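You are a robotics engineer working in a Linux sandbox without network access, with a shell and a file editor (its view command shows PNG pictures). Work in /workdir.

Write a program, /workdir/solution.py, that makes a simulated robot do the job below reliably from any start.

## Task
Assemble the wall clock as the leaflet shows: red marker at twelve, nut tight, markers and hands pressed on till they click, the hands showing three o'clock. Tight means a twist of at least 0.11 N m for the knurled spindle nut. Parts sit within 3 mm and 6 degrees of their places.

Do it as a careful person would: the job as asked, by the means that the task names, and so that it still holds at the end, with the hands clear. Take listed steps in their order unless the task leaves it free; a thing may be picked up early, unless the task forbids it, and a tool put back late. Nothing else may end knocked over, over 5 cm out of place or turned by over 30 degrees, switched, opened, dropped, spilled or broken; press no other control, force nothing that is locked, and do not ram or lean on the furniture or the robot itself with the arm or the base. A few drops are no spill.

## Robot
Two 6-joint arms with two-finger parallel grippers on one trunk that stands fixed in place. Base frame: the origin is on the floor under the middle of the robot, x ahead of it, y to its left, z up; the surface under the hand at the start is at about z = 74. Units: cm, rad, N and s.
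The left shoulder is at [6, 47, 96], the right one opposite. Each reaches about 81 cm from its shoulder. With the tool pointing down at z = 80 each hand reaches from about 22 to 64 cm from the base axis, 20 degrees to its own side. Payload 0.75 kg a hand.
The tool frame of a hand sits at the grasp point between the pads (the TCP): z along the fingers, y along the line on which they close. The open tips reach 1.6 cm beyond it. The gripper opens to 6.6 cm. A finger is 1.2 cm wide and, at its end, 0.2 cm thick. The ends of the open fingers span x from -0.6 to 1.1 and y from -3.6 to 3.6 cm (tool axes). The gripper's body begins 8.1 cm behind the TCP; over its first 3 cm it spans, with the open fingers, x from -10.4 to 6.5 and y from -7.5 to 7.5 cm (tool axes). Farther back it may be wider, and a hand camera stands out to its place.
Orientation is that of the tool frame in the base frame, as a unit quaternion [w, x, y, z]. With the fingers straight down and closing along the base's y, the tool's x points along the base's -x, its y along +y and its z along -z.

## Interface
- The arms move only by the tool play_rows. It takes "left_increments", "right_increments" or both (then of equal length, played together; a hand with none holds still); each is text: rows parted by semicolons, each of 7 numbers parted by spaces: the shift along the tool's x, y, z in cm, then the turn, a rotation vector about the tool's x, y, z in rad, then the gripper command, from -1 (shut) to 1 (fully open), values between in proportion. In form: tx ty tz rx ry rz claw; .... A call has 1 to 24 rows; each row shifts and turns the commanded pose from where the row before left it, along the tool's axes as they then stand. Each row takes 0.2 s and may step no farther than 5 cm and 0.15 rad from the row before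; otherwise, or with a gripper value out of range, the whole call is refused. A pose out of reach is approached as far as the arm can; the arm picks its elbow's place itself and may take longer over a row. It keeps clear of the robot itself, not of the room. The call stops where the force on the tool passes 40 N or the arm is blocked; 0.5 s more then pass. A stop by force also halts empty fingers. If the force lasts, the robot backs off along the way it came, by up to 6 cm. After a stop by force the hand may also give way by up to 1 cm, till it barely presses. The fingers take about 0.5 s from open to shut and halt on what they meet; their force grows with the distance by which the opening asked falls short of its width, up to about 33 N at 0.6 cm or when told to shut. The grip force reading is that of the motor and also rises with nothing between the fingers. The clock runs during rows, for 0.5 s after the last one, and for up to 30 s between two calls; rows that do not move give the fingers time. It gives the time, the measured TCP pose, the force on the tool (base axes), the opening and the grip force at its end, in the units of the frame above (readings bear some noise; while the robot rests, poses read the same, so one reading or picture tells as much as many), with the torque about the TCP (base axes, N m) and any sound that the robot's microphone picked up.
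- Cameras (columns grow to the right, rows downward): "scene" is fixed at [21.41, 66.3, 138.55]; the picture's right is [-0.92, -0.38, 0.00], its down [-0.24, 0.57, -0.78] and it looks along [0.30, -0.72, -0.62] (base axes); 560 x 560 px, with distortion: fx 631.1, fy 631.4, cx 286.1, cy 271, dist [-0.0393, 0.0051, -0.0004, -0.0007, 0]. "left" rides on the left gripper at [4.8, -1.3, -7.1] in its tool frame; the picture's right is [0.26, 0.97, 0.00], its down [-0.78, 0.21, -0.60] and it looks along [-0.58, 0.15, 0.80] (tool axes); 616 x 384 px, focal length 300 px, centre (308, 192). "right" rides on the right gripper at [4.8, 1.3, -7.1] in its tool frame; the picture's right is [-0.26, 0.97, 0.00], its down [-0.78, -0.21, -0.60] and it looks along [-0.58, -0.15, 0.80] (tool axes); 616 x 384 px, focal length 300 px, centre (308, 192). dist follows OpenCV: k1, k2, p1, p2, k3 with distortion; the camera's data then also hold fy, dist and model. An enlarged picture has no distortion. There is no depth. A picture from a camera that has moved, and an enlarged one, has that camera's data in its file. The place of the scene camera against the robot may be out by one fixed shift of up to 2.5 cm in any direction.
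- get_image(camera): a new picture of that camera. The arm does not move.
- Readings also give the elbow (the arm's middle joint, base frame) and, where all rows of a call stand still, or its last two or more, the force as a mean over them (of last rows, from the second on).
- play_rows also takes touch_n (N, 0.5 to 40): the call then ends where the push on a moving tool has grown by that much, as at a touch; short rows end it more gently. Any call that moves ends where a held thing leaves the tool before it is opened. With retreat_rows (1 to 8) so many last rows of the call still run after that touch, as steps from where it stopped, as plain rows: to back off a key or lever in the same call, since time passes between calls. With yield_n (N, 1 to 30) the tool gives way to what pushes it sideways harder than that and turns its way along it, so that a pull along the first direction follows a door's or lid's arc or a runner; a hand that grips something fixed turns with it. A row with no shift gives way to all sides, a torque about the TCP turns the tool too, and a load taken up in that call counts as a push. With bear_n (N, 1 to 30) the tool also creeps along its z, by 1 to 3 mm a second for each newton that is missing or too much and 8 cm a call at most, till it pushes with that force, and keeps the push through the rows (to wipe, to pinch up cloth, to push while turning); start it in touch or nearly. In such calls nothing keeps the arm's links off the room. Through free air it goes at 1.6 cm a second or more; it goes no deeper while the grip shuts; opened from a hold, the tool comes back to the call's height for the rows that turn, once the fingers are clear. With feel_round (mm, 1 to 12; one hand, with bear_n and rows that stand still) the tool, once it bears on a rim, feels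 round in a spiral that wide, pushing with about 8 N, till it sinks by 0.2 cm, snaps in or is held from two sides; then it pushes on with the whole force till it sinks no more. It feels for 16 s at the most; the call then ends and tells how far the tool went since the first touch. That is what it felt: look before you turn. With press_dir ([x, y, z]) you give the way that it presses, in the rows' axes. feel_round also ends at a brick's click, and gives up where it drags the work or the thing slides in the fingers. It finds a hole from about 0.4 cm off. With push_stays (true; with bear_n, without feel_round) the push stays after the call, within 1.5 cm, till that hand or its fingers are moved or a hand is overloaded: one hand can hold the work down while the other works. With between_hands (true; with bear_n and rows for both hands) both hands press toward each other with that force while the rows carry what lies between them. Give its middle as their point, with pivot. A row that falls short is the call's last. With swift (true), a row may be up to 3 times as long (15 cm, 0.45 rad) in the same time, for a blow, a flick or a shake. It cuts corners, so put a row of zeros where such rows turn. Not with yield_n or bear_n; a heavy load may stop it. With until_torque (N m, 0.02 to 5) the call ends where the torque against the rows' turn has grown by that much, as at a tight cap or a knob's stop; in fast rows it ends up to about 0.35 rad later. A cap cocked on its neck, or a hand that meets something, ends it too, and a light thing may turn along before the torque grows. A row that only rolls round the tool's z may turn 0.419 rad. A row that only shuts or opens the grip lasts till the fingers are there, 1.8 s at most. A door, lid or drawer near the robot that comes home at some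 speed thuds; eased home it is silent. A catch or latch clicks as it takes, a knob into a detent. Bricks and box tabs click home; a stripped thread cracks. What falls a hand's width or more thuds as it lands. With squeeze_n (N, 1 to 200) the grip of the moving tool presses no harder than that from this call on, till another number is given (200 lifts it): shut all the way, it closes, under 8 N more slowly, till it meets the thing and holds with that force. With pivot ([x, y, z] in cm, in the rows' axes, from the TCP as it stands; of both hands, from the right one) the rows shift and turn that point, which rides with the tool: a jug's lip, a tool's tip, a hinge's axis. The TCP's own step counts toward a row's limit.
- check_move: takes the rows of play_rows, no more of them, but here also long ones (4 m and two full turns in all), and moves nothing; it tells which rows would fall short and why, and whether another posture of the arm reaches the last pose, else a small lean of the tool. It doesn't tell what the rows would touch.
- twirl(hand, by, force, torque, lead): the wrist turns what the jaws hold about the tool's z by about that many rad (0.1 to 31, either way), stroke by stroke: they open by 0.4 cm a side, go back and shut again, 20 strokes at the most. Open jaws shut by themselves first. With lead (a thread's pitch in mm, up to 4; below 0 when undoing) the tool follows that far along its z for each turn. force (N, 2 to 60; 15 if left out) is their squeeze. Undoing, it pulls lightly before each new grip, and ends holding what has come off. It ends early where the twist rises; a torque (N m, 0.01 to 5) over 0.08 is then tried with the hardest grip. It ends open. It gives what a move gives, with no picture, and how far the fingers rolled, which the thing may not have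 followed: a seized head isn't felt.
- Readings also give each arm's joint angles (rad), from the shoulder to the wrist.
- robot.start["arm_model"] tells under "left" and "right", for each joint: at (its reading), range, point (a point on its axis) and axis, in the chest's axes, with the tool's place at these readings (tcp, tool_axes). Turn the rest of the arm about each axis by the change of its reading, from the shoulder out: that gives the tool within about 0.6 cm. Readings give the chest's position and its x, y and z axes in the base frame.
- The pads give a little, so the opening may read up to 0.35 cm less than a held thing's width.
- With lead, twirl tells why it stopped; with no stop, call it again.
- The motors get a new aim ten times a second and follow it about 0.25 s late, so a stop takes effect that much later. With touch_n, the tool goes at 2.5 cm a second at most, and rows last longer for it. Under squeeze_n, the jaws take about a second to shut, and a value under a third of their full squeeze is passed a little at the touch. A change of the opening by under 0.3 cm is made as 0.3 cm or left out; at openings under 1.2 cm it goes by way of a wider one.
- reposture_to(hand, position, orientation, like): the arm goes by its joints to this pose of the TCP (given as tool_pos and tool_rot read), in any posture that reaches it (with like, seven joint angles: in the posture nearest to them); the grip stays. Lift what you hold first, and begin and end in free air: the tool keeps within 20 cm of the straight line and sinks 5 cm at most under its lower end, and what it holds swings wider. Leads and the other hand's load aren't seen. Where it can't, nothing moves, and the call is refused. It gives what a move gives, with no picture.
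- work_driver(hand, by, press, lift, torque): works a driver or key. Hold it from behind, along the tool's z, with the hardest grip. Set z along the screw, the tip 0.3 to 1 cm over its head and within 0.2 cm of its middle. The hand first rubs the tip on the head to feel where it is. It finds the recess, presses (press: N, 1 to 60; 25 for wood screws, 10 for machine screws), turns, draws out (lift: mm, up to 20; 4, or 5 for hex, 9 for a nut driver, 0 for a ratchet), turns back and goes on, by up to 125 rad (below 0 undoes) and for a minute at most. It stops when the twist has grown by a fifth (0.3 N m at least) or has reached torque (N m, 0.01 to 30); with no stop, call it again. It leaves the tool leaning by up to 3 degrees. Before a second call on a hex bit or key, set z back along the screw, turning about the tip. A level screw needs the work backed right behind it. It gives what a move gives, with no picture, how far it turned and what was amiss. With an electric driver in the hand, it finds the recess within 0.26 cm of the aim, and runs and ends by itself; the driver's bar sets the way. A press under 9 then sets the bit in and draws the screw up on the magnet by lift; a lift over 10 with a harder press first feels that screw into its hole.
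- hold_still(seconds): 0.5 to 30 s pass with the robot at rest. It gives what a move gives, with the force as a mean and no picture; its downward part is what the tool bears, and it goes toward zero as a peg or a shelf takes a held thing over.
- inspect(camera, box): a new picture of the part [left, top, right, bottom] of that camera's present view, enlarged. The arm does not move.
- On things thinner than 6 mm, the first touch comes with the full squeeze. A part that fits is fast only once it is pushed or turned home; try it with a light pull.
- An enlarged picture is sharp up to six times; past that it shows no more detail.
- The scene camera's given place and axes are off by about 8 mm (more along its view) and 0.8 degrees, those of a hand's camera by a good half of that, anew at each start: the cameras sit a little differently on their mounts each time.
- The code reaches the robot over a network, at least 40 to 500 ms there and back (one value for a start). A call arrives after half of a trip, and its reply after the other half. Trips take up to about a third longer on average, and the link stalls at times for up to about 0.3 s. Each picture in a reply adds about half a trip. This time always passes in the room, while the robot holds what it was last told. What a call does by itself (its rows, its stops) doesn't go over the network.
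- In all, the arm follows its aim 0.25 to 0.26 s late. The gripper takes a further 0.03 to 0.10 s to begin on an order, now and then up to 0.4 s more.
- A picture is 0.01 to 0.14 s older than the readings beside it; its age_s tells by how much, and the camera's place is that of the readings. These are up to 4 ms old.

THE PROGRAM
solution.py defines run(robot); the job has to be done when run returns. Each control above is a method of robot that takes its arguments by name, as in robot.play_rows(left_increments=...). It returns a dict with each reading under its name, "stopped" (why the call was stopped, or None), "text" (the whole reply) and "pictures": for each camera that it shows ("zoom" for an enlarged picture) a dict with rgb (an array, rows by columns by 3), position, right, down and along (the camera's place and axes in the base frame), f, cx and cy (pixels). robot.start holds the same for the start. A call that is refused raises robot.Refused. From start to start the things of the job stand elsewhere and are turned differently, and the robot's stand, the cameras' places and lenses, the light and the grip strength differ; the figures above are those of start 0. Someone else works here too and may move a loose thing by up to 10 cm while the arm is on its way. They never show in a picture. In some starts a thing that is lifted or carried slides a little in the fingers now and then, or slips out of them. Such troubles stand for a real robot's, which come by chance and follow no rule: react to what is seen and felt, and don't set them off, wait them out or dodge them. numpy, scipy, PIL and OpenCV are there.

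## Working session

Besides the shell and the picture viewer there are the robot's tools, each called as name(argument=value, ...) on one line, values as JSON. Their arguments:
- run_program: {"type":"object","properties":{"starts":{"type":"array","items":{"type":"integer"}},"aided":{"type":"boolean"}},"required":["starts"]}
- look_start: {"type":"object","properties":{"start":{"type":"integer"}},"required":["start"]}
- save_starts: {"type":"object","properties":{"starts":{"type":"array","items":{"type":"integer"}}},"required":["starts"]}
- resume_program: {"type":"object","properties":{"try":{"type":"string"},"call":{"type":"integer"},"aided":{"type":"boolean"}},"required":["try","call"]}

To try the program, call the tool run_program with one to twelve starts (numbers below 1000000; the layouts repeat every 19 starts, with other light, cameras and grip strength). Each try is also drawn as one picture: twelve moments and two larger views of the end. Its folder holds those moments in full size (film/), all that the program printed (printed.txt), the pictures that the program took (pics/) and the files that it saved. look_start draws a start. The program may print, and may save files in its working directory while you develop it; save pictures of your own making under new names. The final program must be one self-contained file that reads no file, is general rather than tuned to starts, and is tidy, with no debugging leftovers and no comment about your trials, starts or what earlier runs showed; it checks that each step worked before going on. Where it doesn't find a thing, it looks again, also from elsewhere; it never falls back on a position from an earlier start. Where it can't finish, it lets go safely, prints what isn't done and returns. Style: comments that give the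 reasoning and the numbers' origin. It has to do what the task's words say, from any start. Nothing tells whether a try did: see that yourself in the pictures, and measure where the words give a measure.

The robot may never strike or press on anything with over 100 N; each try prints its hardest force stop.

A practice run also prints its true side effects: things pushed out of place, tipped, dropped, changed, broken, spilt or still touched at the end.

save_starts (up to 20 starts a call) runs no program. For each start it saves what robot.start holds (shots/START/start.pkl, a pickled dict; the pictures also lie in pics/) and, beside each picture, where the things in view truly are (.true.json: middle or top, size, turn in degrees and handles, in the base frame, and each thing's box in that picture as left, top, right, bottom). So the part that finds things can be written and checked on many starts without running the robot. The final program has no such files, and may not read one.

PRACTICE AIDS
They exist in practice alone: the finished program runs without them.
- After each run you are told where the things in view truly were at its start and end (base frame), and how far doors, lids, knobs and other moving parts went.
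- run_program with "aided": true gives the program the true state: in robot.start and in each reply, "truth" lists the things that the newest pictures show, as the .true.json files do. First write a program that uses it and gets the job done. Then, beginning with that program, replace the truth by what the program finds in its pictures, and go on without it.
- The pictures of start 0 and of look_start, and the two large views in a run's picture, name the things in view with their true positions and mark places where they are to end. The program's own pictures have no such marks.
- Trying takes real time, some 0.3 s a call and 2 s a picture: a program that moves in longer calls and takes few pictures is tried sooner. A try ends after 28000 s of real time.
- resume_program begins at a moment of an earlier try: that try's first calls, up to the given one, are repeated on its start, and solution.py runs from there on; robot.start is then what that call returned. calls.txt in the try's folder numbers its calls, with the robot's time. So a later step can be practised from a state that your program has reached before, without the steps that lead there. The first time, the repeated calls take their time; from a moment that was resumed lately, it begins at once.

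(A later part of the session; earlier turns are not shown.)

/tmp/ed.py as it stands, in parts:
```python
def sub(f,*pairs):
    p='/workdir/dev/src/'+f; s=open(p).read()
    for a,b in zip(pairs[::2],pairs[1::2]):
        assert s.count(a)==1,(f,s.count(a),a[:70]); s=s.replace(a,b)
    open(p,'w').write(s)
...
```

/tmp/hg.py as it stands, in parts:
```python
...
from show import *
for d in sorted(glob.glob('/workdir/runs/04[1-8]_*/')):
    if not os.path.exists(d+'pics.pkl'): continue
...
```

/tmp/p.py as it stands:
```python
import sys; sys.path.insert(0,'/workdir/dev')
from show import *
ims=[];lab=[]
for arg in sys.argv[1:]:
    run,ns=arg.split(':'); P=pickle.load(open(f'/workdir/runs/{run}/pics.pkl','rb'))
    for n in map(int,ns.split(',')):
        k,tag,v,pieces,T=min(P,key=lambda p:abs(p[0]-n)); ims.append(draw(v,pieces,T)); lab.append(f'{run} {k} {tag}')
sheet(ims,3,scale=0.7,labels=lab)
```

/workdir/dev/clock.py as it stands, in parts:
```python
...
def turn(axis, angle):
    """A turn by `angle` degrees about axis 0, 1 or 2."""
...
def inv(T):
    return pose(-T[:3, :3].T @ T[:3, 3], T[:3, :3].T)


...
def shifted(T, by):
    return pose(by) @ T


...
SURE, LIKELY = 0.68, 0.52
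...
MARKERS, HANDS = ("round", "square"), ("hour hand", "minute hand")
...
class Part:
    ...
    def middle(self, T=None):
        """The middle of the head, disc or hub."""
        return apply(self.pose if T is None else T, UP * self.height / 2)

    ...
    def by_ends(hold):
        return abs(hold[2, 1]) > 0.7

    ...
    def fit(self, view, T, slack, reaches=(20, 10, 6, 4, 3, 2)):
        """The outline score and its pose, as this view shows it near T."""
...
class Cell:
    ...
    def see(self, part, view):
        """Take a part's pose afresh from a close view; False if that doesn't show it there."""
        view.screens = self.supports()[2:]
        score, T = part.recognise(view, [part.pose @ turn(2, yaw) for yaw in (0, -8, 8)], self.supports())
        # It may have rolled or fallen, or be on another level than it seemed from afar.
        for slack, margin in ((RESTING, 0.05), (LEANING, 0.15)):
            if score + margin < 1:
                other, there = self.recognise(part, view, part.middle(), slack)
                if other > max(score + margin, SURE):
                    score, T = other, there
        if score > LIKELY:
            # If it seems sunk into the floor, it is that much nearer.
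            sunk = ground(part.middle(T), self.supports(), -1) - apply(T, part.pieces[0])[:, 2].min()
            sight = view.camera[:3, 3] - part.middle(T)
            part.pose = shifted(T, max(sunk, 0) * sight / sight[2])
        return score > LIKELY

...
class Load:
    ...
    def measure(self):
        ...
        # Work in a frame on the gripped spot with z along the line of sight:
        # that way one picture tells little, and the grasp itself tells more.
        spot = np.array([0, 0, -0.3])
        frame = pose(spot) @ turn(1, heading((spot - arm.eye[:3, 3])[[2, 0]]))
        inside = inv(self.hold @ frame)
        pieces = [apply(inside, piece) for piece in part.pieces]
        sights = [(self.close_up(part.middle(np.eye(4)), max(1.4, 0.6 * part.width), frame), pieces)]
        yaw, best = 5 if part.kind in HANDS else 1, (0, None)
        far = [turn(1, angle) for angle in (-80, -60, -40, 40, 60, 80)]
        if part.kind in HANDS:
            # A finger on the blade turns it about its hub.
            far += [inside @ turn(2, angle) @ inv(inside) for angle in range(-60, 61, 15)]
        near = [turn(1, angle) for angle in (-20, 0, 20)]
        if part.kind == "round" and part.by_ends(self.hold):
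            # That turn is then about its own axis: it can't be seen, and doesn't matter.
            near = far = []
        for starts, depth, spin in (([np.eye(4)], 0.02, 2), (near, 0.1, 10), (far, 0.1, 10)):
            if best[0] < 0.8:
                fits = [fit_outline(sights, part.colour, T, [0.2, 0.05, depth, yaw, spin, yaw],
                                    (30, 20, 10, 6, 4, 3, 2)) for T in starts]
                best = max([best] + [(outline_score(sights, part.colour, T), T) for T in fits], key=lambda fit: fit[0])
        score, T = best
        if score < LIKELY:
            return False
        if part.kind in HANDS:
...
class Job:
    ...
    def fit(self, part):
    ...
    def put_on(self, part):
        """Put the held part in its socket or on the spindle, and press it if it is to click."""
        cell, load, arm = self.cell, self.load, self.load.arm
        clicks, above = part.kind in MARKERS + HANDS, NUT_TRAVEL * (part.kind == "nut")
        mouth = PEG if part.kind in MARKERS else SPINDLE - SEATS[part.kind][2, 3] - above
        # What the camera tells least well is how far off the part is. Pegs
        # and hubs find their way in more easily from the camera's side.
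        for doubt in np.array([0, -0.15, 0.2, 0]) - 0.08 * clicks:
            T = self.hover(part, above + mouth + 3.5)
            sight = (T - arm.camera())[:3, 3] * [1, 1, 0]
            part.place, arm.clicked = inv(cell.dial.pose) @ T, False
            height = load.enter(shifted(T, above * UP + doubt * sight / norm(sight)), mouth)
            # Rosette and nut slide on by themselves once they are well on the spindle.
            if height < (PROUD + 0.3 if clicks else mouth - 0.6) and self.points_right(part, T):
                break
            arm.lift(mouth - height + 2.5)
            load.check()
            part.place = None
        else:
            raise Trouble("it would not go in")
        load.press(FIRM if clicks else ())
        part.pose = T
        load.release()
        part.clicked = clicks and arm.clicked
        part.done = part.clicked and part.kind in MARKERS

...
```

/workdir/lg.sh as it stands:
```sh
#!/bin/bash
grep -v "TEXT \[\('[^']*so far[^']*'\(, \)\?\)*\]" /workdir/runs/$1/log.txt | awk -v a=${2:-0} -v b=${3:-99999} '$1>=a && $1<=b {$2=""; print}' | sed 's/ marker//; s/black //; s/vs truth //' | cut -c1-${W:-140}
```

```bash
cd /workdir/dev; grep -n "\.see(" src/*.py; python3 - <<'P'
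from ed import *
sub('60_cell.py','''        if score > LIKELY:
            # If it seems sunk''','''        if score > LIKELY:
            if part.kind in HANDS:
                # There is little hub to grip, but a hand is long enough for its size to tell its height to 1 mm.
                _, sized = part.fit(view, T, [0.5, 0.5, 0.3, 3, 3, 20], (4, 3, 2, 2))
                T = shifted(T, part.middle(sized) - part.middle(T))
            # If it seems sunk''')
sub('80_carry.py','''        far = [turn(1, angle) for angle in (-80, -60, -40, 40, 60, 80)]
        if part.kind in HANDS:
            # A finger on the blade turns it about its hub.
            far += [inside @ turn(2, angle) @ inv(inside) for angle in range(-60, 61, 15)]
        near = [turn(1, angle) for angle in (-20, 0, 20)]
        if part.kind == "round" and part.by_ends(self.hold):
            # That turn is then about its own axis: it can't be seen, and doesn't matter.
            near = far = []
''','''        near, far = ([turn(1, angle) for angle in angles] for angles in ((-20, 0, 20), (-80, -60, -40, 40, 60, 80)))
        # The spindle keeps a part from tipping; a round marker held by its ends only spins, which doesn't matter.
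        if part.place is not None or part.kind == "round" and part.by_ends(self.hold):
            near, far = [], []
        if part.kind in HANDS:
            # A finger on the blade turns it about its hub.
            far += [inside @ turn(2, angle) @ inv(inside) for angle in range(-60, 61, 15)]
''')
P
./build.sh; sed -n '/def measure/,/return True/p' clock.py
```

```text
src/80_carry.py:65:        if not cell.see(part, arm.look(part.middle() + drum((max(3.0, part.width), 0)))):
    def measure(self):
        """See how it sits: it turns about the closing line and slides under quite small loads."""
        arm, part = self.arm, self.part
        # Work in a frame on the gripped spot with z along the line of sight:
        # that way one picture tells little, and the grasp itself tells more.
        spot = np.array([0, 0, -0.3])
        frame = pose(spot) @ turn(1, heading((spot - arm.eye[:3, 3])[[2, 0]]))
        inside = inv(self.hold @ frame)
        pieces = [apply(inside, piece) for piece in part.pieces]
        sights = [(self.close_up(part.middle(np.eye(4)), max(1.4, 0.6 * part.width), frame), pieces)]
        yaw, best = 5 if part.kind in HANDS else 1, (0, None)
        near, far = ([turn(1, angle) for angle in angles] for angles in ((-20, 0, 20), (-80, -60, -40, 40, 60, 80)))
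        # The spindle keeps a part from tipping; a round marker held by its ends only spins, which doesn't matter.
        if part.place is not None or part.kind == "round" and part.by_ends(self.hold):
            near, far = [], []
        if part.kind in HANDS:
            # A finger on the blade turns it about its hub.
            far += [inside @ turn(2, angle) @ inv(inside) for angle in range(-60, 61, 15)]
        for starts, depth, spin in (([np.eye(4)], 0.02, 2), (near, 0.1, 10), (far, 0.1, 10)):
            if best[0] < 0.8:
                fits = [fit_outline(sights, part.colour, T, [0.2, 0.05, depth, yaw, spin, yaw],
                                    (30, 20, 10, 6, 4, 3, 2)) for T in starts]
                best = max([best] + [(outline_score(sights, part.colour, T), T) for T in fits], key=lambda fit: fit[0])
        score, T = best
        if score < LIKELY:
            return False
        if part.kind in HANDS:
            # It tips by up to 5 degrees between the pads, which only the blade's far end tells from a turn.
            sights.append((self.close_up(np.vstack(part.pieces[1:]), 0.4, frame), pieces))
        # Once the outline fits, its size tells the distance. Against where
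        # pegs come to rest in their sockets, that comes out 0.05 cm long.
        T = fit_outline(sights, part.colour, T, [0.2, 0.01, 0.5, yaw, 3, yaw], (6, 4, 3, 2, 2))
        self.hold = inv(frame @ raised(T, -0.05) @ inside)
        return True
```

run_program(starts=[99,92,85,96,81,84,86], aided=true)

```text
start 99: the program ran to its end; ended at 1540 s after 1150 calls; force stops 0; side effects: none; picture: runs/050_start99/film.png
truly, at the start (base frame, cm): terrazzo clock dial middle [39.9, 1.3, 77.9], turned 100.0 degrees; centre rosette middle [62.0, 17.6, 76.3], turned -89.0 degrees; round hour marker middle [45.9, 19.9, 76.6], turned -89.0 degrees; round hour marker middle [40.1, 28.9, 75.7], turned 152.0 degrees; yellow square hour marker middle [55.1, 33.4, 75.8], turned 62.0 degrees; round hour marker middle [51.4, 19.9, 76.6], turned -89.0 degrees; round hour marker middle [56.0, 24.2, 75.7], turned -81.0 degrees; green square hour marker middle [51.9, -17.0, 76.6], turned -89.0 degrees; round hour marker middle [43.5, -14.1, 75.7], turned 11.0 degrees; round hour marker middle [38.7, -21.8, 75.7], turned -20.0 degrees; blue square hour marker middle [40.9, 24.0, 75.8], turned 46.0 degrees; round hour marker middle [52.0, -22.2, 76.6], turned -89.0 degrees; round hour marker middle [56.6, -28.2, 75.7], turned 168.0 degrees; red square hour marker middle [42.8, -24.2, 75.8], turned -171.0 degrees; knurled spindle nut middle [61.9, 26.1, 76.4], turned -89.0 degrees; short hour hand middle [63.2, -12.7, 76.3], turned -54.0 degrees
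truly, at the end (base frame, cm): terrazzo clock dial middle [39.8, 1.4, 77.9], turned 99.0 degrees; centre rosette middle [39.8, 1.4, 77.8], turned -36.0 degrees; round hour marker middle [36.6, -7.0, 77.5], turned -151.0 degrees; round hour marker middle [31.3, 4.6, 77.4], turned -29.0 degrees; yellow square hour marker middle [38.3, 10.3, 77.6], turned -171.0 degrees; round hour marker middle [46.7, 7.2, 77.8], turned -32.0 degrees; round hour marker middle [34.1, 8.4, 77.4], turned -27.0 degrees; green square hour marker middle [48.6, 2.9, 77.8], turned -82.0 degrees; round hour marker middle [45.5, -5.5, 77.7], turned -37.0 degrees; round hour marker middle [42.9, 9.9, 77.7], turned -167.0 degrees; blue square hour marker middle [41.2, -7.4, 77.6], turned -170.0 degrees; round hour marker middle [48.2, -1.7, 77.8], turned -51.0 degrees; round hour marker middle [32.8, -4.3, 77.4], turned -130.0 degrees; red square hour marker middle [30.9, 0.0, 77.4], turned -82.0 degrees; knurled spindle nut middle [39.7, 1.4, 78.7], turned -80.0 degrees; short hour hand middle [39.5, 2.9, 79.7], turned 99.0 degrees
584 Trying again (round): it is no longer where it was
1150 The clock is assembled and shows three o'clock.
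calls 1150 robot s 1539.5 real 1724 cpu 96 rss 377

start 92: the program ran to its end; ended at 1325 s after 1021 calls; force stops 0; side effects: none; picture: runs/050_start92/film.png
truly, at the start (base frame, cm): terrazzo clock dial middle [39.4, -0.5, 77.9], turned 8.0 degrees; centre rosette middle [61.5, 15.1, 76.3], turned -90.0 degrees; round hour marker middle [44.8, 13.6, 75.7], turned -133.0 degrees; round hour marker middle [45.3, 32.0, 75.7], turned 143.0 degrees; yellow square hour marker middle [54.1, 28.6, 75.8], turned 112.0 degrees; round hour marker middle [51.0, 17.6, 76.6], turned -90.0 degrees; round hour marker middle [51.0, 22.8, 76.6], turned -90.0 degrees; green square hour marker middle [50.7, -19.4, 76.6], turned -90.0 degrees; round hour marker middle [36.2, -19.5, 75.7], turned 150.0 degrees; round hour marker middle [39.1, -25.1, 75.7], turned 80.0 degrees; blue square hour marker middle [39.9, 19.4, 75.8], turned -47.0 degrees; round hour marker middle [50.7, -24.6, 76.6], turned -90.0 degrees; round hour marker middle [53.6, -32.4, 75.7], turned -73.0 degrees; red square hour marker middle [39.6, -29.1, 75.8], turned -101.0 degrees; knurled spindle nut middle [61.5, 23.6, 76.4], turned -90.0 degrees; short hour hand middle [62.1, -15.2, 76.3], turned -55.0 degrees
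truly, at the end (base frame, cm): terrazzo clock dial middle [39.3, -0.5, 77.9], turned 8.0 degrees; centre rosette middle [39.3, -0.6, 77.8], turned -80.0 degrees; round hour marker middle [42.7, 7.8, 77.7], turned 154.0 degrees; round hour marker middle [31.0, 2.8, 77.4], turned 49.0 degrees; yellow square hour marker middle [48.2, 0.7, 77.8], turned -172.0 degrees; round hour marker middle [32.2, -6.1, 77.4], turned -164.0 degrees; round hour marker middle [46.4, 5.0, 77.8], turned -147.0 degrees; green square hour marker middle [40.6, -9.5, 77.6], turned -171.0 degrees; round hour marker middle [47.6, -3.9, 77.8], turned -54.0 degrees; round hour marker middle [44.9, -7.6, 77.7], turned 162.0 degrees; blue square hour marker middle [30.4, -1.8, 77.4], turned 98.0 degrees; round hour marker middle [33.8, 6.5, 77.5], turned -98.0 degrees; round hour marker middle [35.9, -8.9, 77.5], turned -50.0 degrees; red square hour marker middle [38.0, 8.4, 77.6], turned -171.0 degrees; knurled spindle nut middle [39.3, -0.5, 78.7], turned -149.0 degrees; short hour hand middle [40.8, -0.3, 79.8], turned 9.0 degrees
363 Trying again (square): it has turned in the fingers
1021 The clock is assembled and shows three o'clock.
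calls 1021 robot s 1324.5 real 1465 cpu 89 rss 391

start 85: the program ran to its end; ended at 1483 s after 960 calls; force stops 0; side effects: none; picture: runs/050_start85/film.png
truly, at the start (base frame, cm): terrazzo clock dial middle [43.3, -6.3, 77.9], turned 6.0 degrees; centre rosette middle [67.3, 6.9, 76.3], turned -91.0 degrees; round hour marker middle [47.1, 8.9, 75.7], turned -71.0 degrees; round hour marker middle [47.5, 27.6, 75.7], turned 97.0 degrees; yellow square hour marker middle [62.3, 24.1, 75.8], turned 62.0 degrees; round hour marker middle [56.8, 9.5, 76.6], turned -91.0 degrees; round hour marker middle [61.8, 16.5, 75.7], turned -120.0 degrees; green square hour marker middle [56.5, -27.5, 76.6], turned -91.0 degrees; round hour marker middle [42.3, -28.8, 75.7], turned -20.0 degrees; round hour marker middle [43.1, -32.1, 75.7], turned 1.0 degrees; blue square hour marker middle [47.7, 19.0, 75.8], turned 95.0 degrees; round hour marker middle [56.5, -32.7, 76.6], turned -91.0 degrees; round hour marker middle [56.4, -37.9, 76.6], turned -91.0 degrees; red square hour marker middle [43.3, -36.1, 75.8], turned 40.0 degrees; knurled spindle nut middle [67.4, 15.4, 76.4], turned -91.0 degrees; short hour hand middle [67.9, -23.4, 76.3], turned -56.0 degrees
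truly, at the end (base frame, cm): terrazzo clock dial middle [43.1, -6.4, 77.9], turned 7.0 degrees; centre rosette middle [43.2, -6.4, 77.7], turned -69.0 degrees; round hour marker middle [34.9, -2.9, 77.3], turned 41.0 degrees; round hour marker middle [46.7, 1.9, 77.7], turned -164.0 degrees; yellow square hour marker middle [52.1, -5.3, 77.9], turned 97.0 degrees; round hour marker middle [50.3, -1.0, 77.8], turned -105.0 degrees; round hour marker middle [39.6, -14.7, 77.4], turned -96.0 degrees; green square hour marker middle [44.3, -15.3, 77.6], turned 8.0 degrees; round hour marker middle [36.0, -11.8, 77.3], turned -34.0 degrees; round hour marker middle [48.6, -13.6, 77.7], turned -58.0 degrees; blue square hour marker middle [34.2, -7.5, 77.3], turned -85.0 degrees; round hour marker middle [37.7, 0.8, 77.4], turned -24.0 degrees; round hour marker middle [51.4, -9.9, 77.8], turned -31.0 degrees; red square hour marker middle [42.1, 2.6, 77.5], turned -174.0 degrees; knurled spindle nut middle [43.1, -6.4, 78.6], turned -117.0 degrees; short hour hand middle [44.6, -6.2, 79.8], turned 8.0 degrees
960 The clock is assembled and shows three o'clock.
calls 960 robot s 1483.1 real 1479 cpu 82 rss 379

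start 96: the program ran to its end; ended at 1463 s after 1052 calls; force stops 0; side effects: none; picture: runs/050_start96/film.png
truly, at the start (base frame, cm): terrazzo clock dial middle [37.9, -7.9, 77.9], turned 67.0 degrees; centre rosette middle [62.3, 7.8, 76.3], turned -91.0 degrees; round hour marker middle [46.3, 10.5, 76.6], turned -91.0 degrees; round hour marker middle [40.9, 23.3, 75.7], turned 53.0 degrees; yellow square hour marker middle [50.3, 25.6, 75.8], turned -42.0 degrees; round hour marker middle [51.8, 10.4, 76.6], turned -91.0 degrees; round hour marker middle [51.9, 15.6, 76.6], turned -91.0 degrees; green square hour marker middle [51.3, -26.6, 76.6], turned -91.0 degrees; round hour marker middle [41.6, -25.2, 75.7], turned -55.0 degrees; round hour marker middle [45.8, -31.7, 76.6], turned -91.0 degrees; blue square hour marker middle [39.3, 12.0, 75.8], turned -57.0 degrees; round hour marker middle [56.9, -32.7, 75.7], turned 80.0 degrees; round hour marker middle [51.2, -37.0, 76.6], turned -91.0 degrees; red square hour marker middle [40.0, -35.7, 75.8], turned -51.0 degrees; knurled spindle nut middle [62.4, 16.3, 76.4], turned -91.0 degrees; short hour hand middle [62.8, -22.5, 76.3], turned -56.0 degrees
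truly, at the end (base frame, cm): terrazzo clock dial middle [37.7, -7.9, 77.9], turned 67.0 degrees; centre rosette middle [37.8, -7.8, 77.8], turned -103.0 degrees; round hour marker middle [28.8, -9.0, 77.1], turned -147.0 degrees; round hour marker middle [30.6, -13.3, 77.2], turned 35.0 degrees; yellow square hour marker middle [41.3, 0.4, 77.8], turned 67.0 degrees; round hour marker middle [36.7, 1.1, 77.5], turned -60.0 degrees; round hour marker middle [32.4, -0.7, 77.3], turned -46.0 degrees; green square hour marker middle [46.0, -11.4, 78.0], turned 156.0 degrees; round hour marker middle [38.8, -16.8, 77.6], turned -82.0 degrees; round hour marker middle [45.0, -2.5, 77.9], turned -164.0 degrees; blue square hour marker middle [34.2, -16.2, 77.4], turned -25.0 degrees; round hour marker middle [43.2, -15.1, 77.9], turned -51.0 degrees; round hour marker middle [46.7, -6.8, 78.0], turned -162.0 degrees; red square hour marker middle [29.5, -4.3, 77.1], turned 69.0 degrees; knurled spindle nut middle [37.7, -7.9, 78.6], turned -84.0 degrees; short hour hand middle [38.2, -6.5, 79.8], turned 67.0 degrees
614 Trying again (round): it would not go in
1052 The clock is assembled and shows three o'clock.
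calls 1052 robot s 1462.8 real 1629 cpu 87 rss 327

start 81: the program ran to its end; ended at 1396 s after 1063 calls; force stops 0; side effects: none; picture: runs/050_start81/film.png
truly, at the start (base frame, cm): terrazzo clock dial middle [49.9, -8.4, 78.0], turned -90.0 degrees; centre rosette middle [62.4, 7.6, 76.3], turned -90.0 degrees; round hour marker middle [46.4, 10.1, 76.6], turned -90.0 degrees; round hour marker middle [44.8, 26.2, 75.7], turned -5.0 degrees; yellow square hour marker middle [55.1, 29.5, 75.8], turned 28.0 degrees; round hour marker middle [51.9, 10.1, 76.6], turned -90.0 degrees; round hour marker middle [60.4, 21.5, 75.7], turned 107.0 degrees; green square hour marker middle [51.9, -26.9, 76.6], turned -90.0 degrees; round hour marker middle [42.7, -23.9, 75.7], turned -154.0 degrees; round hour marker middle [46.4, -32.1, 76.6], turned -90.0 degrees; blue square hour marker middle [46.4, 15.3, 76.6], turned -90.0 degrees; round hour marker middle [55.6, -33.3, 75.7], turned -34.0 degrees; round hour marker middle [51.9, -37.3, 76.6], turned -90.0 degrees; red square hour marker middle [39.0, -35.3, 75.8], turned 13.0 degrees; knurled spindle nut middle [62.4, 16.1, 76.4], turned -90.0 degrees; short hour hand middle [63.3, -22.6, 76.3], turned -55.0 degrees
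truly, at the end (base frame, cm): terrazzo clock dial middle [49.9, -8.4, 78.0], turned -90.0 degrees; centre rosette middle [50.0, -8.4, 77.9], turned -71.0 degrees; round hour marker middle [45.4, -0.6, 77.7], turned -120.0 degrees; round hour marker middle [45.4, -16.2, 77.7], turned 146.0 degrees; yellow square hour marker middle [49.9, -17.4, 77.7], turned 178.0 degrees; round hour marker middle [42.1, -3.9, 77.7], turned -115.0 degrees; round hour marker middle [54.4, -0.6, 77.7], turned 154.0 degrees; green square hour marker middle [40.9, -8.4, 77.7], turned -89.0 degrees; round hour marker middle [57.7, -3.9, 77.7], turned -95.0 degrees; round hour marker middle [57.7, -12.9, 77.7], turned -138.0 degrees; blue square hour marker middle [49.9, 0.6, 77.7], turned 0.0 degrees; round hour marker middle [42.1, -12.9, 77.7], turned -169.0 degrees; round hour marker middle [54.4, -16.2, 77.7], turned -8.0 degrees; red square hour marker middle [58.9, -8.4, 77.7], turned -90.0 degrees; knurled spindle nut middle [49.9, -8.4, 78.8], turned -151.0 degrees; short hour hand middle [49.9, -9.9, 79.9], turned -90.0 degrees
552 Trying again (round): it is no longer where it was
837 Trying again (nut): it is no longer where it was
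1063 The clock is assembled and shows three o'clock.
calls 1063 robot s 1395.5 real 1517 cpu 97 rss 442

start 84: the program ran to its end; ended at 1310 s after 862 calls; force stops 0; side effects: none; picture: runs/050_start84/film.png
truly, at the start (base frame, cm): terrazzo clock dial middle [36.5, -9.0, 77.9], turned -11.0 degrees; centre rosette middle [62.3, 6.9, 76.3], turned -91.0 degrees; round hour marker middle [39.7, 10.3, 75.7], turned 21.0 degrees; round hour marker middle [49.2, 25.3, 75.7], turned 2.0 degrees; yellow square hour marker middle [54.5, 26.8, 75.8], turned 173.0 degrees; round hour marker middle [51.8, 9.5, 76.6], turned -91.0 degrees; round hour marker middle [57.9, 14.6, 75.7], turned -172.0 degrees; green square hour marker middle [51.2, -27.5, 76.6], turned -91.0 degrees; round hour marker middle [41.9, -30.9, 75.7], turned -33.0 degrees; round hour marker middle [45.6, -32.6, 76.6], turned -91.0 degrees; blue square hour marker middle [42.5, 18.5, 75.8], turned 141.0 degrees; round hour marker middle [56.8, -32.8, 75.7], turned 147.0 degrees; round hour marker middle [51.0, -37.9, 76.6], turned -91.0 degrees; red square hour marker middle [40.7, -38.0, 75.8], turned -151.0 degrees; knurled spindle nut middle [62.4, 15.4, 76.4], turned -91.0 degrees; short hour hand middle [62.6, -23.4, 76.3], turned -56.0 degrees
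truly, at the end (base frame, cm): terrazzo clock dial middle [36.2, -8.9, 77.8], turned -12.0 degrees; centre rosette middle [36.2, -8.9, 77.7], turned -86.0 degrees; round hour marker middle [30.2, -15.6, 77.0], turned 67.0 degrees; round hour marker middle [27.7, -11.7, 76.8], turned 49.0 degrees; yellow square hour marker middle [45.0, -10.8, 78.2], turned 79.0 degrees; round hour marker middle [33.5, -0.4, 77.3], turned -49.0 degrees; round hour marker middle [42.3, -2.3, 78.0], turned 159.0 degrees; green square hour marker middle [34.4, -17.7, 77.3], turned -12.0 degrees; round hour marker middle [39.0, -17.5, 77.7], turned -24.0 degrees; round hour marker middle [29.6, -2.9, 76.9], turned -166.0 degrees; blue square hour marker middle [27.5, -7.0, 76.8], turned 79.0 degrees; round hour marker middle [42.9, -15.0, 78.1], turned -31.0 degrees; round hour marker middle [44.8, -6.2, 78.2], turned -163.0 degrees; red square hour marker middle [38.2, -0.1, 77.6], turned 167.0 degrees; knurled spindle nut middle [36.2, -8.9, 78.6], turned 14.0 degrees; short hour hand middle [37.6, -9.2, 79.8], turned -12.0 degrees
862 The clock is assembled and shows three o'clock.
calls 862 robot s 1309.8 real 1386 cpu 83 rss 313

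start 86: the program ran to its end; ended at 1255 s after 934 calls; force stops 0; side effects: none; picture: runs/050_start86/film.png
truly, at the start (base frame, cm): terrazzo clock dial middle [39.1, -4.3, 78.0], turned -14.0 degrees; centre rosette middle [60.8, 12.0, 76.3], turned -90.0 degrees; round hour marker middle [40.4, 13.0, 75.7], turned -61.0 degrees; round hour marker middle [39.4, 32.8, 75.7], turned -91.0 degrees; yellow square hour marker middle [53.5, 28.9, 75.8], turned 87.0 degrees; round hour marker middle [50.3, 14.6, 76.6], turned -90.0 degrees; round hour marker middle [53.3, 23.0, 75.7], turned -17.0 degrees; green square hour marker middle [50.0, -22.4, 76.6], turned -90.0 degrees; round hour marker middle [41.3, -21.4, 75.7], turned -180.0 degrees; round hour marker middle [40.7, -25.5, 75.7], turned 45.0 degrees; blue square hour marker middle [37.0, 21.5, 75.8], turned -166.0 degrees; round hour marker middle [49.9, -27.6, 76.6], turned -90.0 degrees; round hour marker middle [56.7, -30.2, 75.7], turned -10.0 degrees; red square hour marker middle [40.7, -34.3, 75.8], turned 175.0 degrees; knurled spindle nut middle [60.8, 20.5, 76.4], turned -90.0 degrees; short hour hand middle [61.4, -18.3, 76.3], turned -55.0 degrees
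truly, at the end (base frame, cm): terrazzo clock dial middle [39.0, -4.3, 78.0], turned -14.0 degrees; centre rosette middle [39.0, -4.3, 77.9], turned -103.0 degrees; round hour marker middle [30.4, -6.8, 77.7], turned 102.0 degrees; round hour marker middle [47.7, -1.9, 77.7], turned 99.0 degrees; yellow square hour marker middle [47.8, -6.5, 77.7], turned -105.0 degrees; round hour marker middle [32.6, 2.0, 77.7], turned -75.0 degrees; round hour marker middle [32.8, -10.8, 77.7], turned 177.0 degrees; green square hour marker middle [36.8, -13.0, 77.7], turned 167.0 degrees; round hour marker middle [45.5, -10.6, 77.7], turned 165.0 degrees; round hour marker middle [41.5, -13.0, 77.7], turned -100.0 degrees; blue square hour marker middle [30.3, -2.1, 77.7], turned 76.0 degrees; round hour marker middle [36.6, 4.3, 77.7], turned -105.0 degrees; round hour marker middle [45.3, 2.1, 77.7], turned -167.0 degrees; red square hour marker middle [41.3, 4.4, 77.7], turned 77.0 degrees; knurled spindle nut middle [39.0, -4.3, 78.8], turned -141.0 degrees; short hour hand middle [40.5, -4.7, 79.9], turned -15.0 degrees
934 The clock is assembled and shows three o'clock.
calls 934 robot s 1254.8 real 1363 cpu 96 rss 309
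```

```bash
cd /workdir; cat /tmp/last.py; python3 /tmp/last.py 050; sed -i 's#04\[1-8\]_#050_#' /tmp/hg.py; python3 /tmp/hg.py | cut -c1-190; grep -h -A40 'FIT teal' runs/050_*/log.txt | grep gauge
```

```text
import sys; sys.path.insert(0,'/workdir/dev')
from show import *
from PIL import Image
ims=[];lab=[]
for d in sorted(glob.glob('/workdir/runs/'+sys.argv[1]+'_*/')):
    fs=[f for f in sorted(glob.glob(d+'pics/*.png'),key=lambda f:int(os.path.basename(f).split('_')[0])) if 'zoom' not in f]
    ims.append(np.array(Image.open(fs[-1]).convert('RGB'))); lab.append(d[14:-1])
sheet(ims,3,scale=0.75,labels=lab)
050_start81 h yaw   90 hold 20 down [ 0.1 -0.2 -0.7] mv ['0', '0', '0'] q2 1.03 z 76.34 w 1.27 tq 0.02  tip z 0.53 [-0.2  0.3  0.4]
050_start85 h yaw   89 hold 29 down [0.  0.5 0.6] mv ['0', '0', '0'] q2 1.02 z 76.10 w 1.27 tq 0.04  tip z 0.66 [-0.5  0.5 -0.2]
050_start86 h yaw   74 hold 20 down [-0.2  0.  -0.1] mv ['0', '0', '-1'] q2 1.04 z 76.26 w 1.27 tq 0.04  tip z 0.59 [-0.4  0.1  1.2]
050_start92 h yaw  119 hold -29 down [-0.2  0.2 -1.3] mv ['1', '0', '1'] q2 1.02 z 75.88 w 1.25 tq 0.03  tip z 0.53 [-1.4  0.6 -0. ]
050_start96 h yaw  105 hold -20 down [ 0.2 -0.1 -0.3] mv ['0', '0', '0'] q2 1.01 z 76.56 w 1.26 tq 0.07  tip z 0.60 [-0.8 -0.1  1.2]
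050_start99 h yaw   59 hold 38 down [0.2 0.2 0.2] mv ['0', '0', '0'] q2 0.98 z 76.68 w 1.26 tq 0.00  tip z 0.71 [ 0.3  0.3 -0.4]
050_start99 m yaw   91 hold 20 down [0.6 0.6 1.3] mv ['0', '0', '0'] q2 1.08 z 76.77 w 1.29 tq -0.03  tip z 0.79 [-0.2  0.1  1. ]
1062 1391.5    gauge [0.   0.31] no truth
 861 1305.5    gauge [-0.02 -0.25] no truth
 959 1477.4    gauge [ 0.   -0.24] no truth
 933 1251.1    gauge [ 0.   -0.09] no truth
1020 1319.7    gauge [0.01 0.1 ] vs truth [-1 -3 -5] tilt 0/1
1051 1458.5    gauge [-0.04  0.06] vs truth [1 2 -1] tilt 3/3
1149 1534.8    gauge [-0.01 -0.18] no truth
```

View /workdir/pics/m.png

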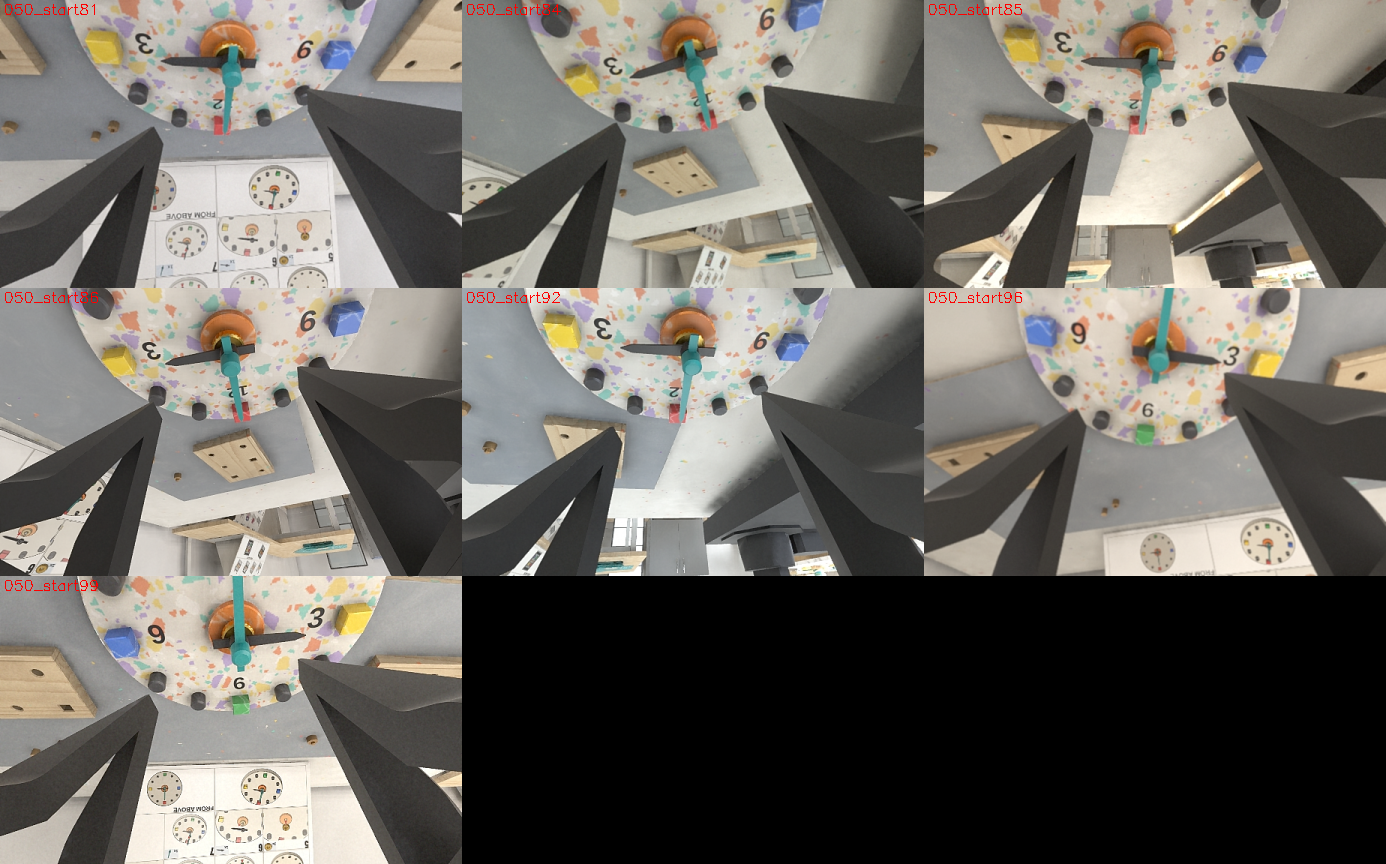

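```bash
cd /workdir; ./lg.sh 050_start96 530 660 | cut -c1-170; echo; ./lg.sh 050_start92 335 420 | cut -c1-170
```

```text
532  inhand True [ 0.7 -0.1 -1.8] [0. 0.2 0.5] 1.00 w 1.44
538  move round right from [ 31.6 -24.7 74.7] tilt 90 hold 54
541  see True moved 0 0 0 1.00 [1 2 -1] tilt 90/90
545  down True [ 0.3 -0.6 0.1] F -3 -2 7 calls 4 q2 1.58
550  inhand True [ 1.1 -0.1 0.3] [-0.4 3.2 0.6] 0.97 w 1.47
560  enter [-0.5 0.5 9.2] F -6 -3 12 pushes 4 calls 10 q2 1.11 q4 1.74 tilt 54 hour 8
564  inhand True [ 0.4 -0.3 -2. ] [-0.5 2.1 0.8] 0.96 w 1.44
580  enter [-1.7 1.6 9.1] F 1 2 12 pushes 4 calls 16 q2 1.11 q4 1.75 tilt 56 hour 8
584  inhand True [-0.6 -0.1 0.9] [ 0.4 0.6 -0.8] 0.84 w 1.44
593  enter [0.2 0.3 9.3] F -5 -2 11 pushes 4 calls 9 q2 1.11 q4 1.75 tilt 56 hour 8
597  inhand True [ 0. 0.1 -0.1] [ 0. 0.2 -0.2] 0.86 w 1.47
613  enter [-1.9 -0.3 9.4] F 0 -1 12 pushes 4 calls 16 q2 1.07 q4 1.80 tilt 58 hour 8
614  !! Trying again (round): it would not go in
616  inhand True [-1. 0.1 -0.8] [ 0. 1.6 -0.1] 0.83 w 1.44
624  FIT round try 1
624  move round right from [ 41.3 -25.3 75.6] tilt 89 hold -89 stopover [ 46.9 -19. 75.6] tilt 90
627  see True moved 0 0 0 0.97 [2 2 -1] tilt 89/90
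631  down True [-0.9 -0.4 -1.2] F 0 -1 2 calls 4 q2 1.82
635  inhand True [ 0.2 -0.2 -1.5] [ 0.1 0.7 -0.1] 0.90 w 1.44
641  move round right from [ 46.9 -19.7 75.6] tilt 90 hold 54
645  see True moved 4 0 0 0.96 [1 2 -1] tilt 90/90
649  down True [-0. -0.7 -0.1] F -8 -3 5 calls 4 q2 1.74
655  inhand True [-0. -0.4 2.3] [ 0.3 4.7 -0.6] 0.98 w 1.44

346  enter [-0.6 -1. 1.5] F -2 2 4 pushes 0 calls 12 q2 1.91 q4 0.42 tilt 49 hour 9
348  HEARD ['heard: snap']
349  press True [18] sank 4.3
351  FIT yellow square try 1
351  move yellow square left from [54.3 27.8 75.2] tilt 89 hold 90 stopover [48.5 36.2 75.2] tilt 90
355  see True moved -1 -1 1 0.93 [0 -5 -4] tilt 89/90
359  down True [-0.5 0.5 -0.3] F 2 0 2 calls 4 q2 1.09
363  inhand True [-0.7 0.4 1.9] [-0.1 47.8 0.5] 0.64 w 2.31
363  !! Trying again (square): it has turned in the fingers
365  inhand True [-0. -0. 0.] [ 0. -0.3 0.3] 0.63 w 2.31
372  FIT yellow square try 2
372  move yellow square left from [51.3 35.9 75.2] tilt 90 hold -89 stopover [52.8 34.3 75.2] tilt 90
375  see True moved 2 8 0 1.00 [1 -5 -6] tilt 89/90
379  down True [-0.7 0.6 -1.9] F 1 0 2 calls 4 q2 1.57
383  inhand True [ 0.4 -0.2 1.7] [-0.3 2.4 -0.2] 0.98 w 1.68
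389  move yellow square left from [52.8 35. 75.2] tilt 90 hold 54
393  see True moved 1 1 0 1.00 [2 -4 -5] tilt 89/90
398  down True [-0.3 -0.5 0.7] F -3 -1 2 calls 5 q2 1.67
404  inhand True [ 0.5 -0. 1. ] [-0.1 -0.1 -0.2] 0.99 w 1.68
415  enter [-1.3 -0.2 1.2] F 0 -1 7 pushes 2 calls 11 q2 1.41 q4 0.64 tilt 52 hour 3
418  HEARD ['heard: snap']
419  press True [22] sank 1.4
```

```bash
cd /workdir; grep -E "enter|press|dial" runs/050_start96/log.txt | cut -c1-150; python3 /tmp/p.py 050_start96:550,564,584,597,616,655
```

```text
  79  129.4 calibrate True 24 median 0.9 [1.4  1.47 1.89] dial [38.   -7.78 77.37] tilt 2.9
 208  296.1    enter [ 0.4 -0.4  2.6] F 2 0 0 pushes 0 calls 7 q2 1.31 q4 1.00 tilt 20 hour 6
 211  299.3    press True [18] sank 4.5
 263  376.1    enter [0.8 0.2 4. ] F -3 3 3 pushes 0 calls 13 q2 1.28 q4 0.93 tilt 44 hour 3
 266  379.3    press True [18] sank 5.4
 314  458.6    enter [1.  0.5 1.2] F -1 -1 3 pushes 0 calls 13 q2 1.60 q4 0.68 tilt 48 hour 0
 318  462.9    press True [22] sank 4.8
 361  528.6    enter [-1.2  0.8  2.6] F -3 0 4 pushes 0 calls 9 q2 1.53 q4 1.37 tilt 42 hour 9
 364  531.9    press True [18] sank 2.9
 397  577.4    enter [-0.1  0.2  4.3] F -1 3 2 pushes 0 calls 13 q2 1.31 q4 0.90 tilt 20 hour 2
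 401  581.7    press True [22] sank 5.9
 425  612.5    enter [-0.7  0.  -0.3] F 1 -5 7 pushes 1 calls 10 q2 1.32 q4 0.92 tilt 19 hour 1
 428  615.7    press True [18] sank 2.1
 456  655.5    enter [1.4 0.1 1.9] F 2 0 2 pushes 0 calls 12 q2 1.30 q4 0.81 tilt 23 hour 5
 459  658.7    press True [18] sank 4.6
 491  702.1    enter [-0.6  1.  -2.5] F 1 0 10 pushes 2 calls 17 q2 1.17 q4 0.75 tilt 20 hour 11
 494  705.3    press True [18] sank 0.9
 516  740.5    enter [1.  0.1 3.7] F 2 2 3 pushes 0 calls 7 q2 1.12 q4 0.94 tilt 23 hour 4
 519  743.6    press True [18] sank 6.1
 560  802.8    enter [-0.5  0.5  9.2] F -6 -3 12 pushes 4 calls 10 q2 1.11 q4 1.74 tilt 54 hour 8
 580  822.8    enter [-1.7  1.6  9.1] F 1 2 12 pushes 4 calls 16 q2 1.11 q4 1.75 tilt 56 hour 8
 593  836.6    enter [0.2 0.3 9.3] F -5 -2 11 pushes 4 calls 9 q2 1.11 q4 1.75 tilt 56 hour 8
 613  857.2    enter [-1.9 -0.3  9.4] F 0 -1 12 pushes 4 calls 16 q2 1.07 q4 1.80 tilt 58 hour 8
 666  937.8    enter [-1.2  0.9  9.3] F -6 -2 11 pushes 4 calls 11 q2 1.07 q4 1.78 tilt 55 hour 8
 680  952.6    enter [0.9 0.7 8.5] F 3 0 14 pushes 4 calls 10 q2 1.03 q4 1.66 tilt 55 hour 7
 692  964.6    enter [-0.6 -0.2  1.1] F -10 -6 7 pushes 0 calls 8 q2 1.13 q4 1.72 tilt 55 hour 8
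 695  967.8    press True [18] sank 1.1
 728 1021.1    dial False 0 0 0 [0. 0. 0.]
 732 1030.4    dial False 0 0 0 [0. 0. 0.]
 741 1039.5    enter [ 0.5 -0.6  3.4] F 0 0 3 pushes 0 calls 8 q2 1.05 q4 0.79 tilt 45 hour 10
 744 1042.6    press True [18] sank 6.4
 776 1086.3    enter [1.4 0.8 8.5] F 4 0 10 pushes 4 calls 16 q2 1.03 q4 1.65 tilt 55 hour 7
 794 1104.5    enter [0.7 0.4 8.9] F 7 2 13 pushes 4 calls 14 q2 1.05 q4 1.64 tilt 56 hour 7
 806 1116.7    enter [-0.6  0.3  2. ] F -11 -4 4 pushes 0 calls 8 q2 1.05 q4 1.64 tilt 56 hour 7
 809 1120.0    press True [18] sank 3.1
 839 1159.9    enter [ 1.1  0.7 -0.1] F -2 4 4 pushes 0 calls 14 q2 1.18 q4 0.69 tilt 41 hour 0
 871 1198.0    enter [-0.8  0.3  1.2] F -2 1 3 pushes 0 calls 9 q2 1.16 q4 0.72 tilt 39 hour 5
 971 1372.2    enter [-0.1  0.6  8. ] F 6 5 15 pushes 4 calls 11 q2 1.15 q4 1.36 tilt 13 hour 6
 987 1388.7    enter [-1.4  0.1  3.5] F 3 4 6 pushes 3 calls 11 q2 1.16 q4 1.34 tilt 11 hour 6
1007 1408.2    enter [ 1.1 -0.8  3.8] F 3 1 4 pushes 4 calls 13 q2 1.22 q4 1.27 tilt 7 hour 0
1014 1414.4    press True [25] sank 4.0
1041 1449.6    enter [ 0.5 -0.4  0.9] F 0 0 3 pushes 2 calls 8 q2 1.11 q4 1.40 tilt 15 hour 1
1045 1452.5    press True [14] sank 1.2
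```

View /workdir/pics/m.png

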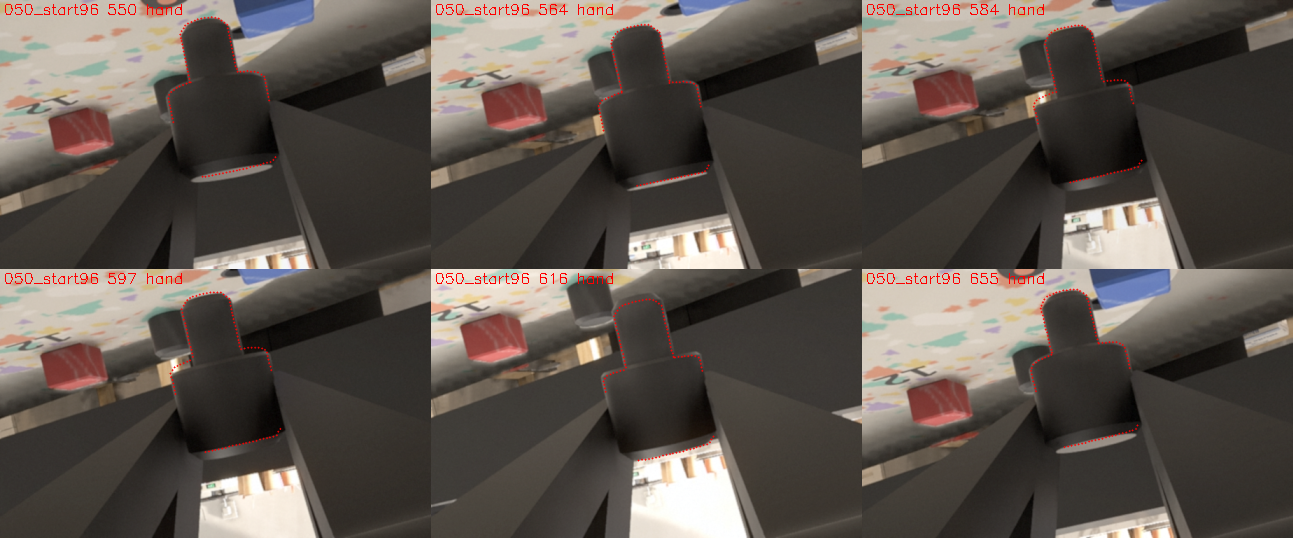

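```bash
cd /workdir; cat > /tmp/en.py <<'P'
import glob,re,numpy as np,os
from collections import Counter,defaultdict
C=defaultdict(Counter)
for d in sorted(glob.glob('/workdir/runs/04[3-9]_*/')+glob.glob('/workdir/runs/05*_*/')):
    if not os.path.exists(d+'log.txt'): continue
    seq=[];part=''
    def flush():
        if seq:
            lim=6 if part in('round','square','hour','minute') else 14
            ok=seq[-1][0]<lim
            C[part][len(seq) if ok else 'none%d'%len(seq)]+=1
            if len(seq)>2: print(d[14:-1],part,seq)
    for l in open(d+'log.txt'):
        if ' move ' in l:
            flush(); seq=[]; w=l.split(' move ')[1].split(); part=w[1]
        if ' enter ' in l:
            a=np.array(re.findall(r'\[(.*?)\]',l)[0].split(),float); seq.append((float(a[2]),int(l.split('tilt')[1].split()[0])))
    flush()
for k,v in C.items(): print(k,dict(v))
P
python3 /tmp/en.py
```

```text
043_start12 square [(7.9, 19), (8.8, 19), (2.2, 18)]
043_start12 square [(8.4, 44), (10.2, 46), (2.7, 46)]
043_start12 minute [(8.5, 22), (6.8, 31), (1.7, 39)]
043_start16 minute [(9.3, 39), (8.6, 46), (3.4, 51)]
043_start4 square [(9.9, 30), (8.7, 29), (2.0, 31)]
043_start4 round [(6.9, 42), (9.5, 46), (1.6, 45)]
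043_start4 round [(7.0, 51), (8.4, 50), (1.4, 50)]
043_start6 hour [(9.7, 28), (18.7, 29), (4.3, 35)]
044_start1 minute [(7.4, 16), (8.5, 15), (8.7, 14), (9.5, 14)]
044_start15 square [(8.0, 44), (7.4, 46), (1.9, 45)]
044_start9 hour [(2.6, 25), (18.9, 23), (4.3, 26)]
048_start68 round [(9.7, 52), (10.2, 54), (1.9, 52)]
049_start80 round [(9.4, 45), (9.9, 50), (2.2, 50)]
050_start81 round [(10.3, 56), (9.6, 55), (2.1, 57)]
050_start85 round [(8.9, 58), (8.9, 58), (3.4, 57)]
050_start96 round [(9.2, 54), (9.1, 56), (9.3, 56), (9.4, 58)]
050_start96 round [(9.3, 55), (8.5, 55), (1.1, 55)]
050_start96 round [(8.5, 55), (8.9, 56), (2.0, 56)]
050_start96 hour [(8.0, 13), (3.5, 11), (3.8, 7)]
050_start99 round [(9.3, 57), (9.4, 58), (1.0, 61)]
050_start99 minute [(7.2, 24), (7.4, 24), (7.6, 24), (4.0, 24)]
square {1: 157, 3: 4, 2: 10}
round {1: 324, 3: 9, 2: 2, 'none4': 1}
rosette {1: 40}
nut {1: 40}
hour {1: 34, 'none1': 1, 3: 3, 2: 4}
minute {3: 2, 1: 33, 'none4': 1, 2: 3, 4: 1}
```

```bash
cd /workdir/dev; python3 - <<'P'
from ed import *
sub('85_job.py','''        # What the camera tells least well is how far off the part is. Pegs
        # and hubs find their way in more easily from the camera's side.
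        for doubt in np.array([0, -0.15, 0.2, 0]) - 0.08 * clicks:''','''        # What the camera tells least well is how far off the part is, so each new go
        # aims nearer or farther, in steps that the chamfers can bridge. Pegs and hubs
        # find their way in more easily from the camera's side.
        for doubt in np.array([0, -0.15, 0.2, 0.05, 0.35]) - 0.08 * clicks:''')
P
./build.sh; grep -nE "#|\"\"\"" clock.py | grep -iE "start|trial|\brun|earlier|debug|test|layout|showed" ; echo ---; grep -nE "print\(|open\(|pickle|truth|import " clock.py; echo ---; awk 'length>120' clock.py; python3 -m pyflakes clock.py 2>&1 | head; python3 - <<'P'
import ast,re
src=open('/workdir/dev/clock.py').read(); t=ast.parse(src)
names=[n.name for n in ast.walk(t) if isinstance(n,(ast.FunctionDef,ast.ClassDef))]
names+=[x.id for n in t.body if isinstance(n,ast.Assign) for tg in n.targets for x in ast.walk(tg) if isinstance(x,ast.Name)]
print('unused:',[n for n in set(names) if len(re.findall(r'\b'+n+r'\b',src))<2])
P
```

```text
390:# Link lengths and the upper arm's kink, from robot.start["arm_model"].
448:        # The brightest third of the first picture is mostly the white table.
1018:        """The score and pose of the best fit that starts from one of these poses."""
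1062:# A wall runs along the table's right end, 59 to 70 cm from the robot's middle.
1773:        """Run the nut down from `height` over its seat, and tighten it; True once it takes the twist.
---
11:import re
12:from collections import Counter
13:from contextlib import suppress
14:from itertools import islice
16:import cv2
17:import numpy as np
18:from scipy.optimize import least_squares
19:from scipy.spatial.transform import Rotation
1853:                print(f"Trying again ({kind}): {trouble}")
2101:        print(f"Giving up: {trouble}")
2104:    print("Not done: " + ", ".join(left) if left else "The clock is assembled and shows three o'clock.")
---
        like, valid = np.array([view.flat(plane, 50, 4, view.likeness("wood").clip(0, 1)) for view in views]).swapaxes(0, 1)
python3.13: No module named pyflakes
unused: ['run']
```

```bash
cd /workdir/dev; grep -n "lean\b\|pointing(" clock.py | cut -c1-170; python3 - <<'P'
import ast,re
src=open('/workdir/dev/clock.py').read(); t=ast.parse(src)
for f in ast.walk(t):
    if isinstance(f,ast.FunctionDef):
        loads={n.id for n in ast.walk(f) if isinstance(n,ast.Name) and isinstance(n.ctx,ast.Load)}
        stores={n.id for n in ast.walk(f) if isinstance(n,ast.Name) and isinstance(n.ctx,ast.Store)}|{a.arg for a in f.args.args}
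        u=stores-loads-{'_','self'}
        if u: print(f.name,u)
attrs=re.findall(r'self\.(\w+)',src)
print([a for a in set(attrs) if len(re.findall(r'\.'+a+r'\b',src))<2 and 'def '+a not in src])
P
```

```text
87:def pointing(yaw, tilt=0.0, lean=0.0):
91:    camera low; with tilt < 0 the block opposite the camera comes low. `lean`
94:    return turn(2, yaw) @ turn(0, lean) @ turn(1, 180 - tilt)
395:# does the upper arm lean back far enough to put the elbow into the wall.
689:        T = pointing(yaw, tilt)
957:            grips = ([pose(UP * z) @ pointing(0, side * tilt) for z in (0.25, 1.2)
969:            return ([(pose(UP * (0.92 if abs(tilt) < 120 else 0.48)) @ pointing(0, tilt) @ beyond, 0.0)
982:                holds.append((pose(UP * z) @ pointing(yaw, tilt) @ pose(UP * past), 1.5 * high + 0.5 * (tilt > 50)))
1156:        self.arc(arm, arm.joints(pose([36, arm.sign * 40, self.level + 24]) @ pointing(0)))
2056:        holds = [(pose(UP * part.height) @ pointing(yaw, tilt) @ pose([-0.45, 0, 0]), 0.01 * tilt)
2090:            hold = pose(UP * 0.85) @ pointing(outward, tilt) @ turn(2, -deg(STROKE)) @ pose(-arm.roll_axis())
find_sockets {'misses'}
['HALF', 'WHOLE']
```

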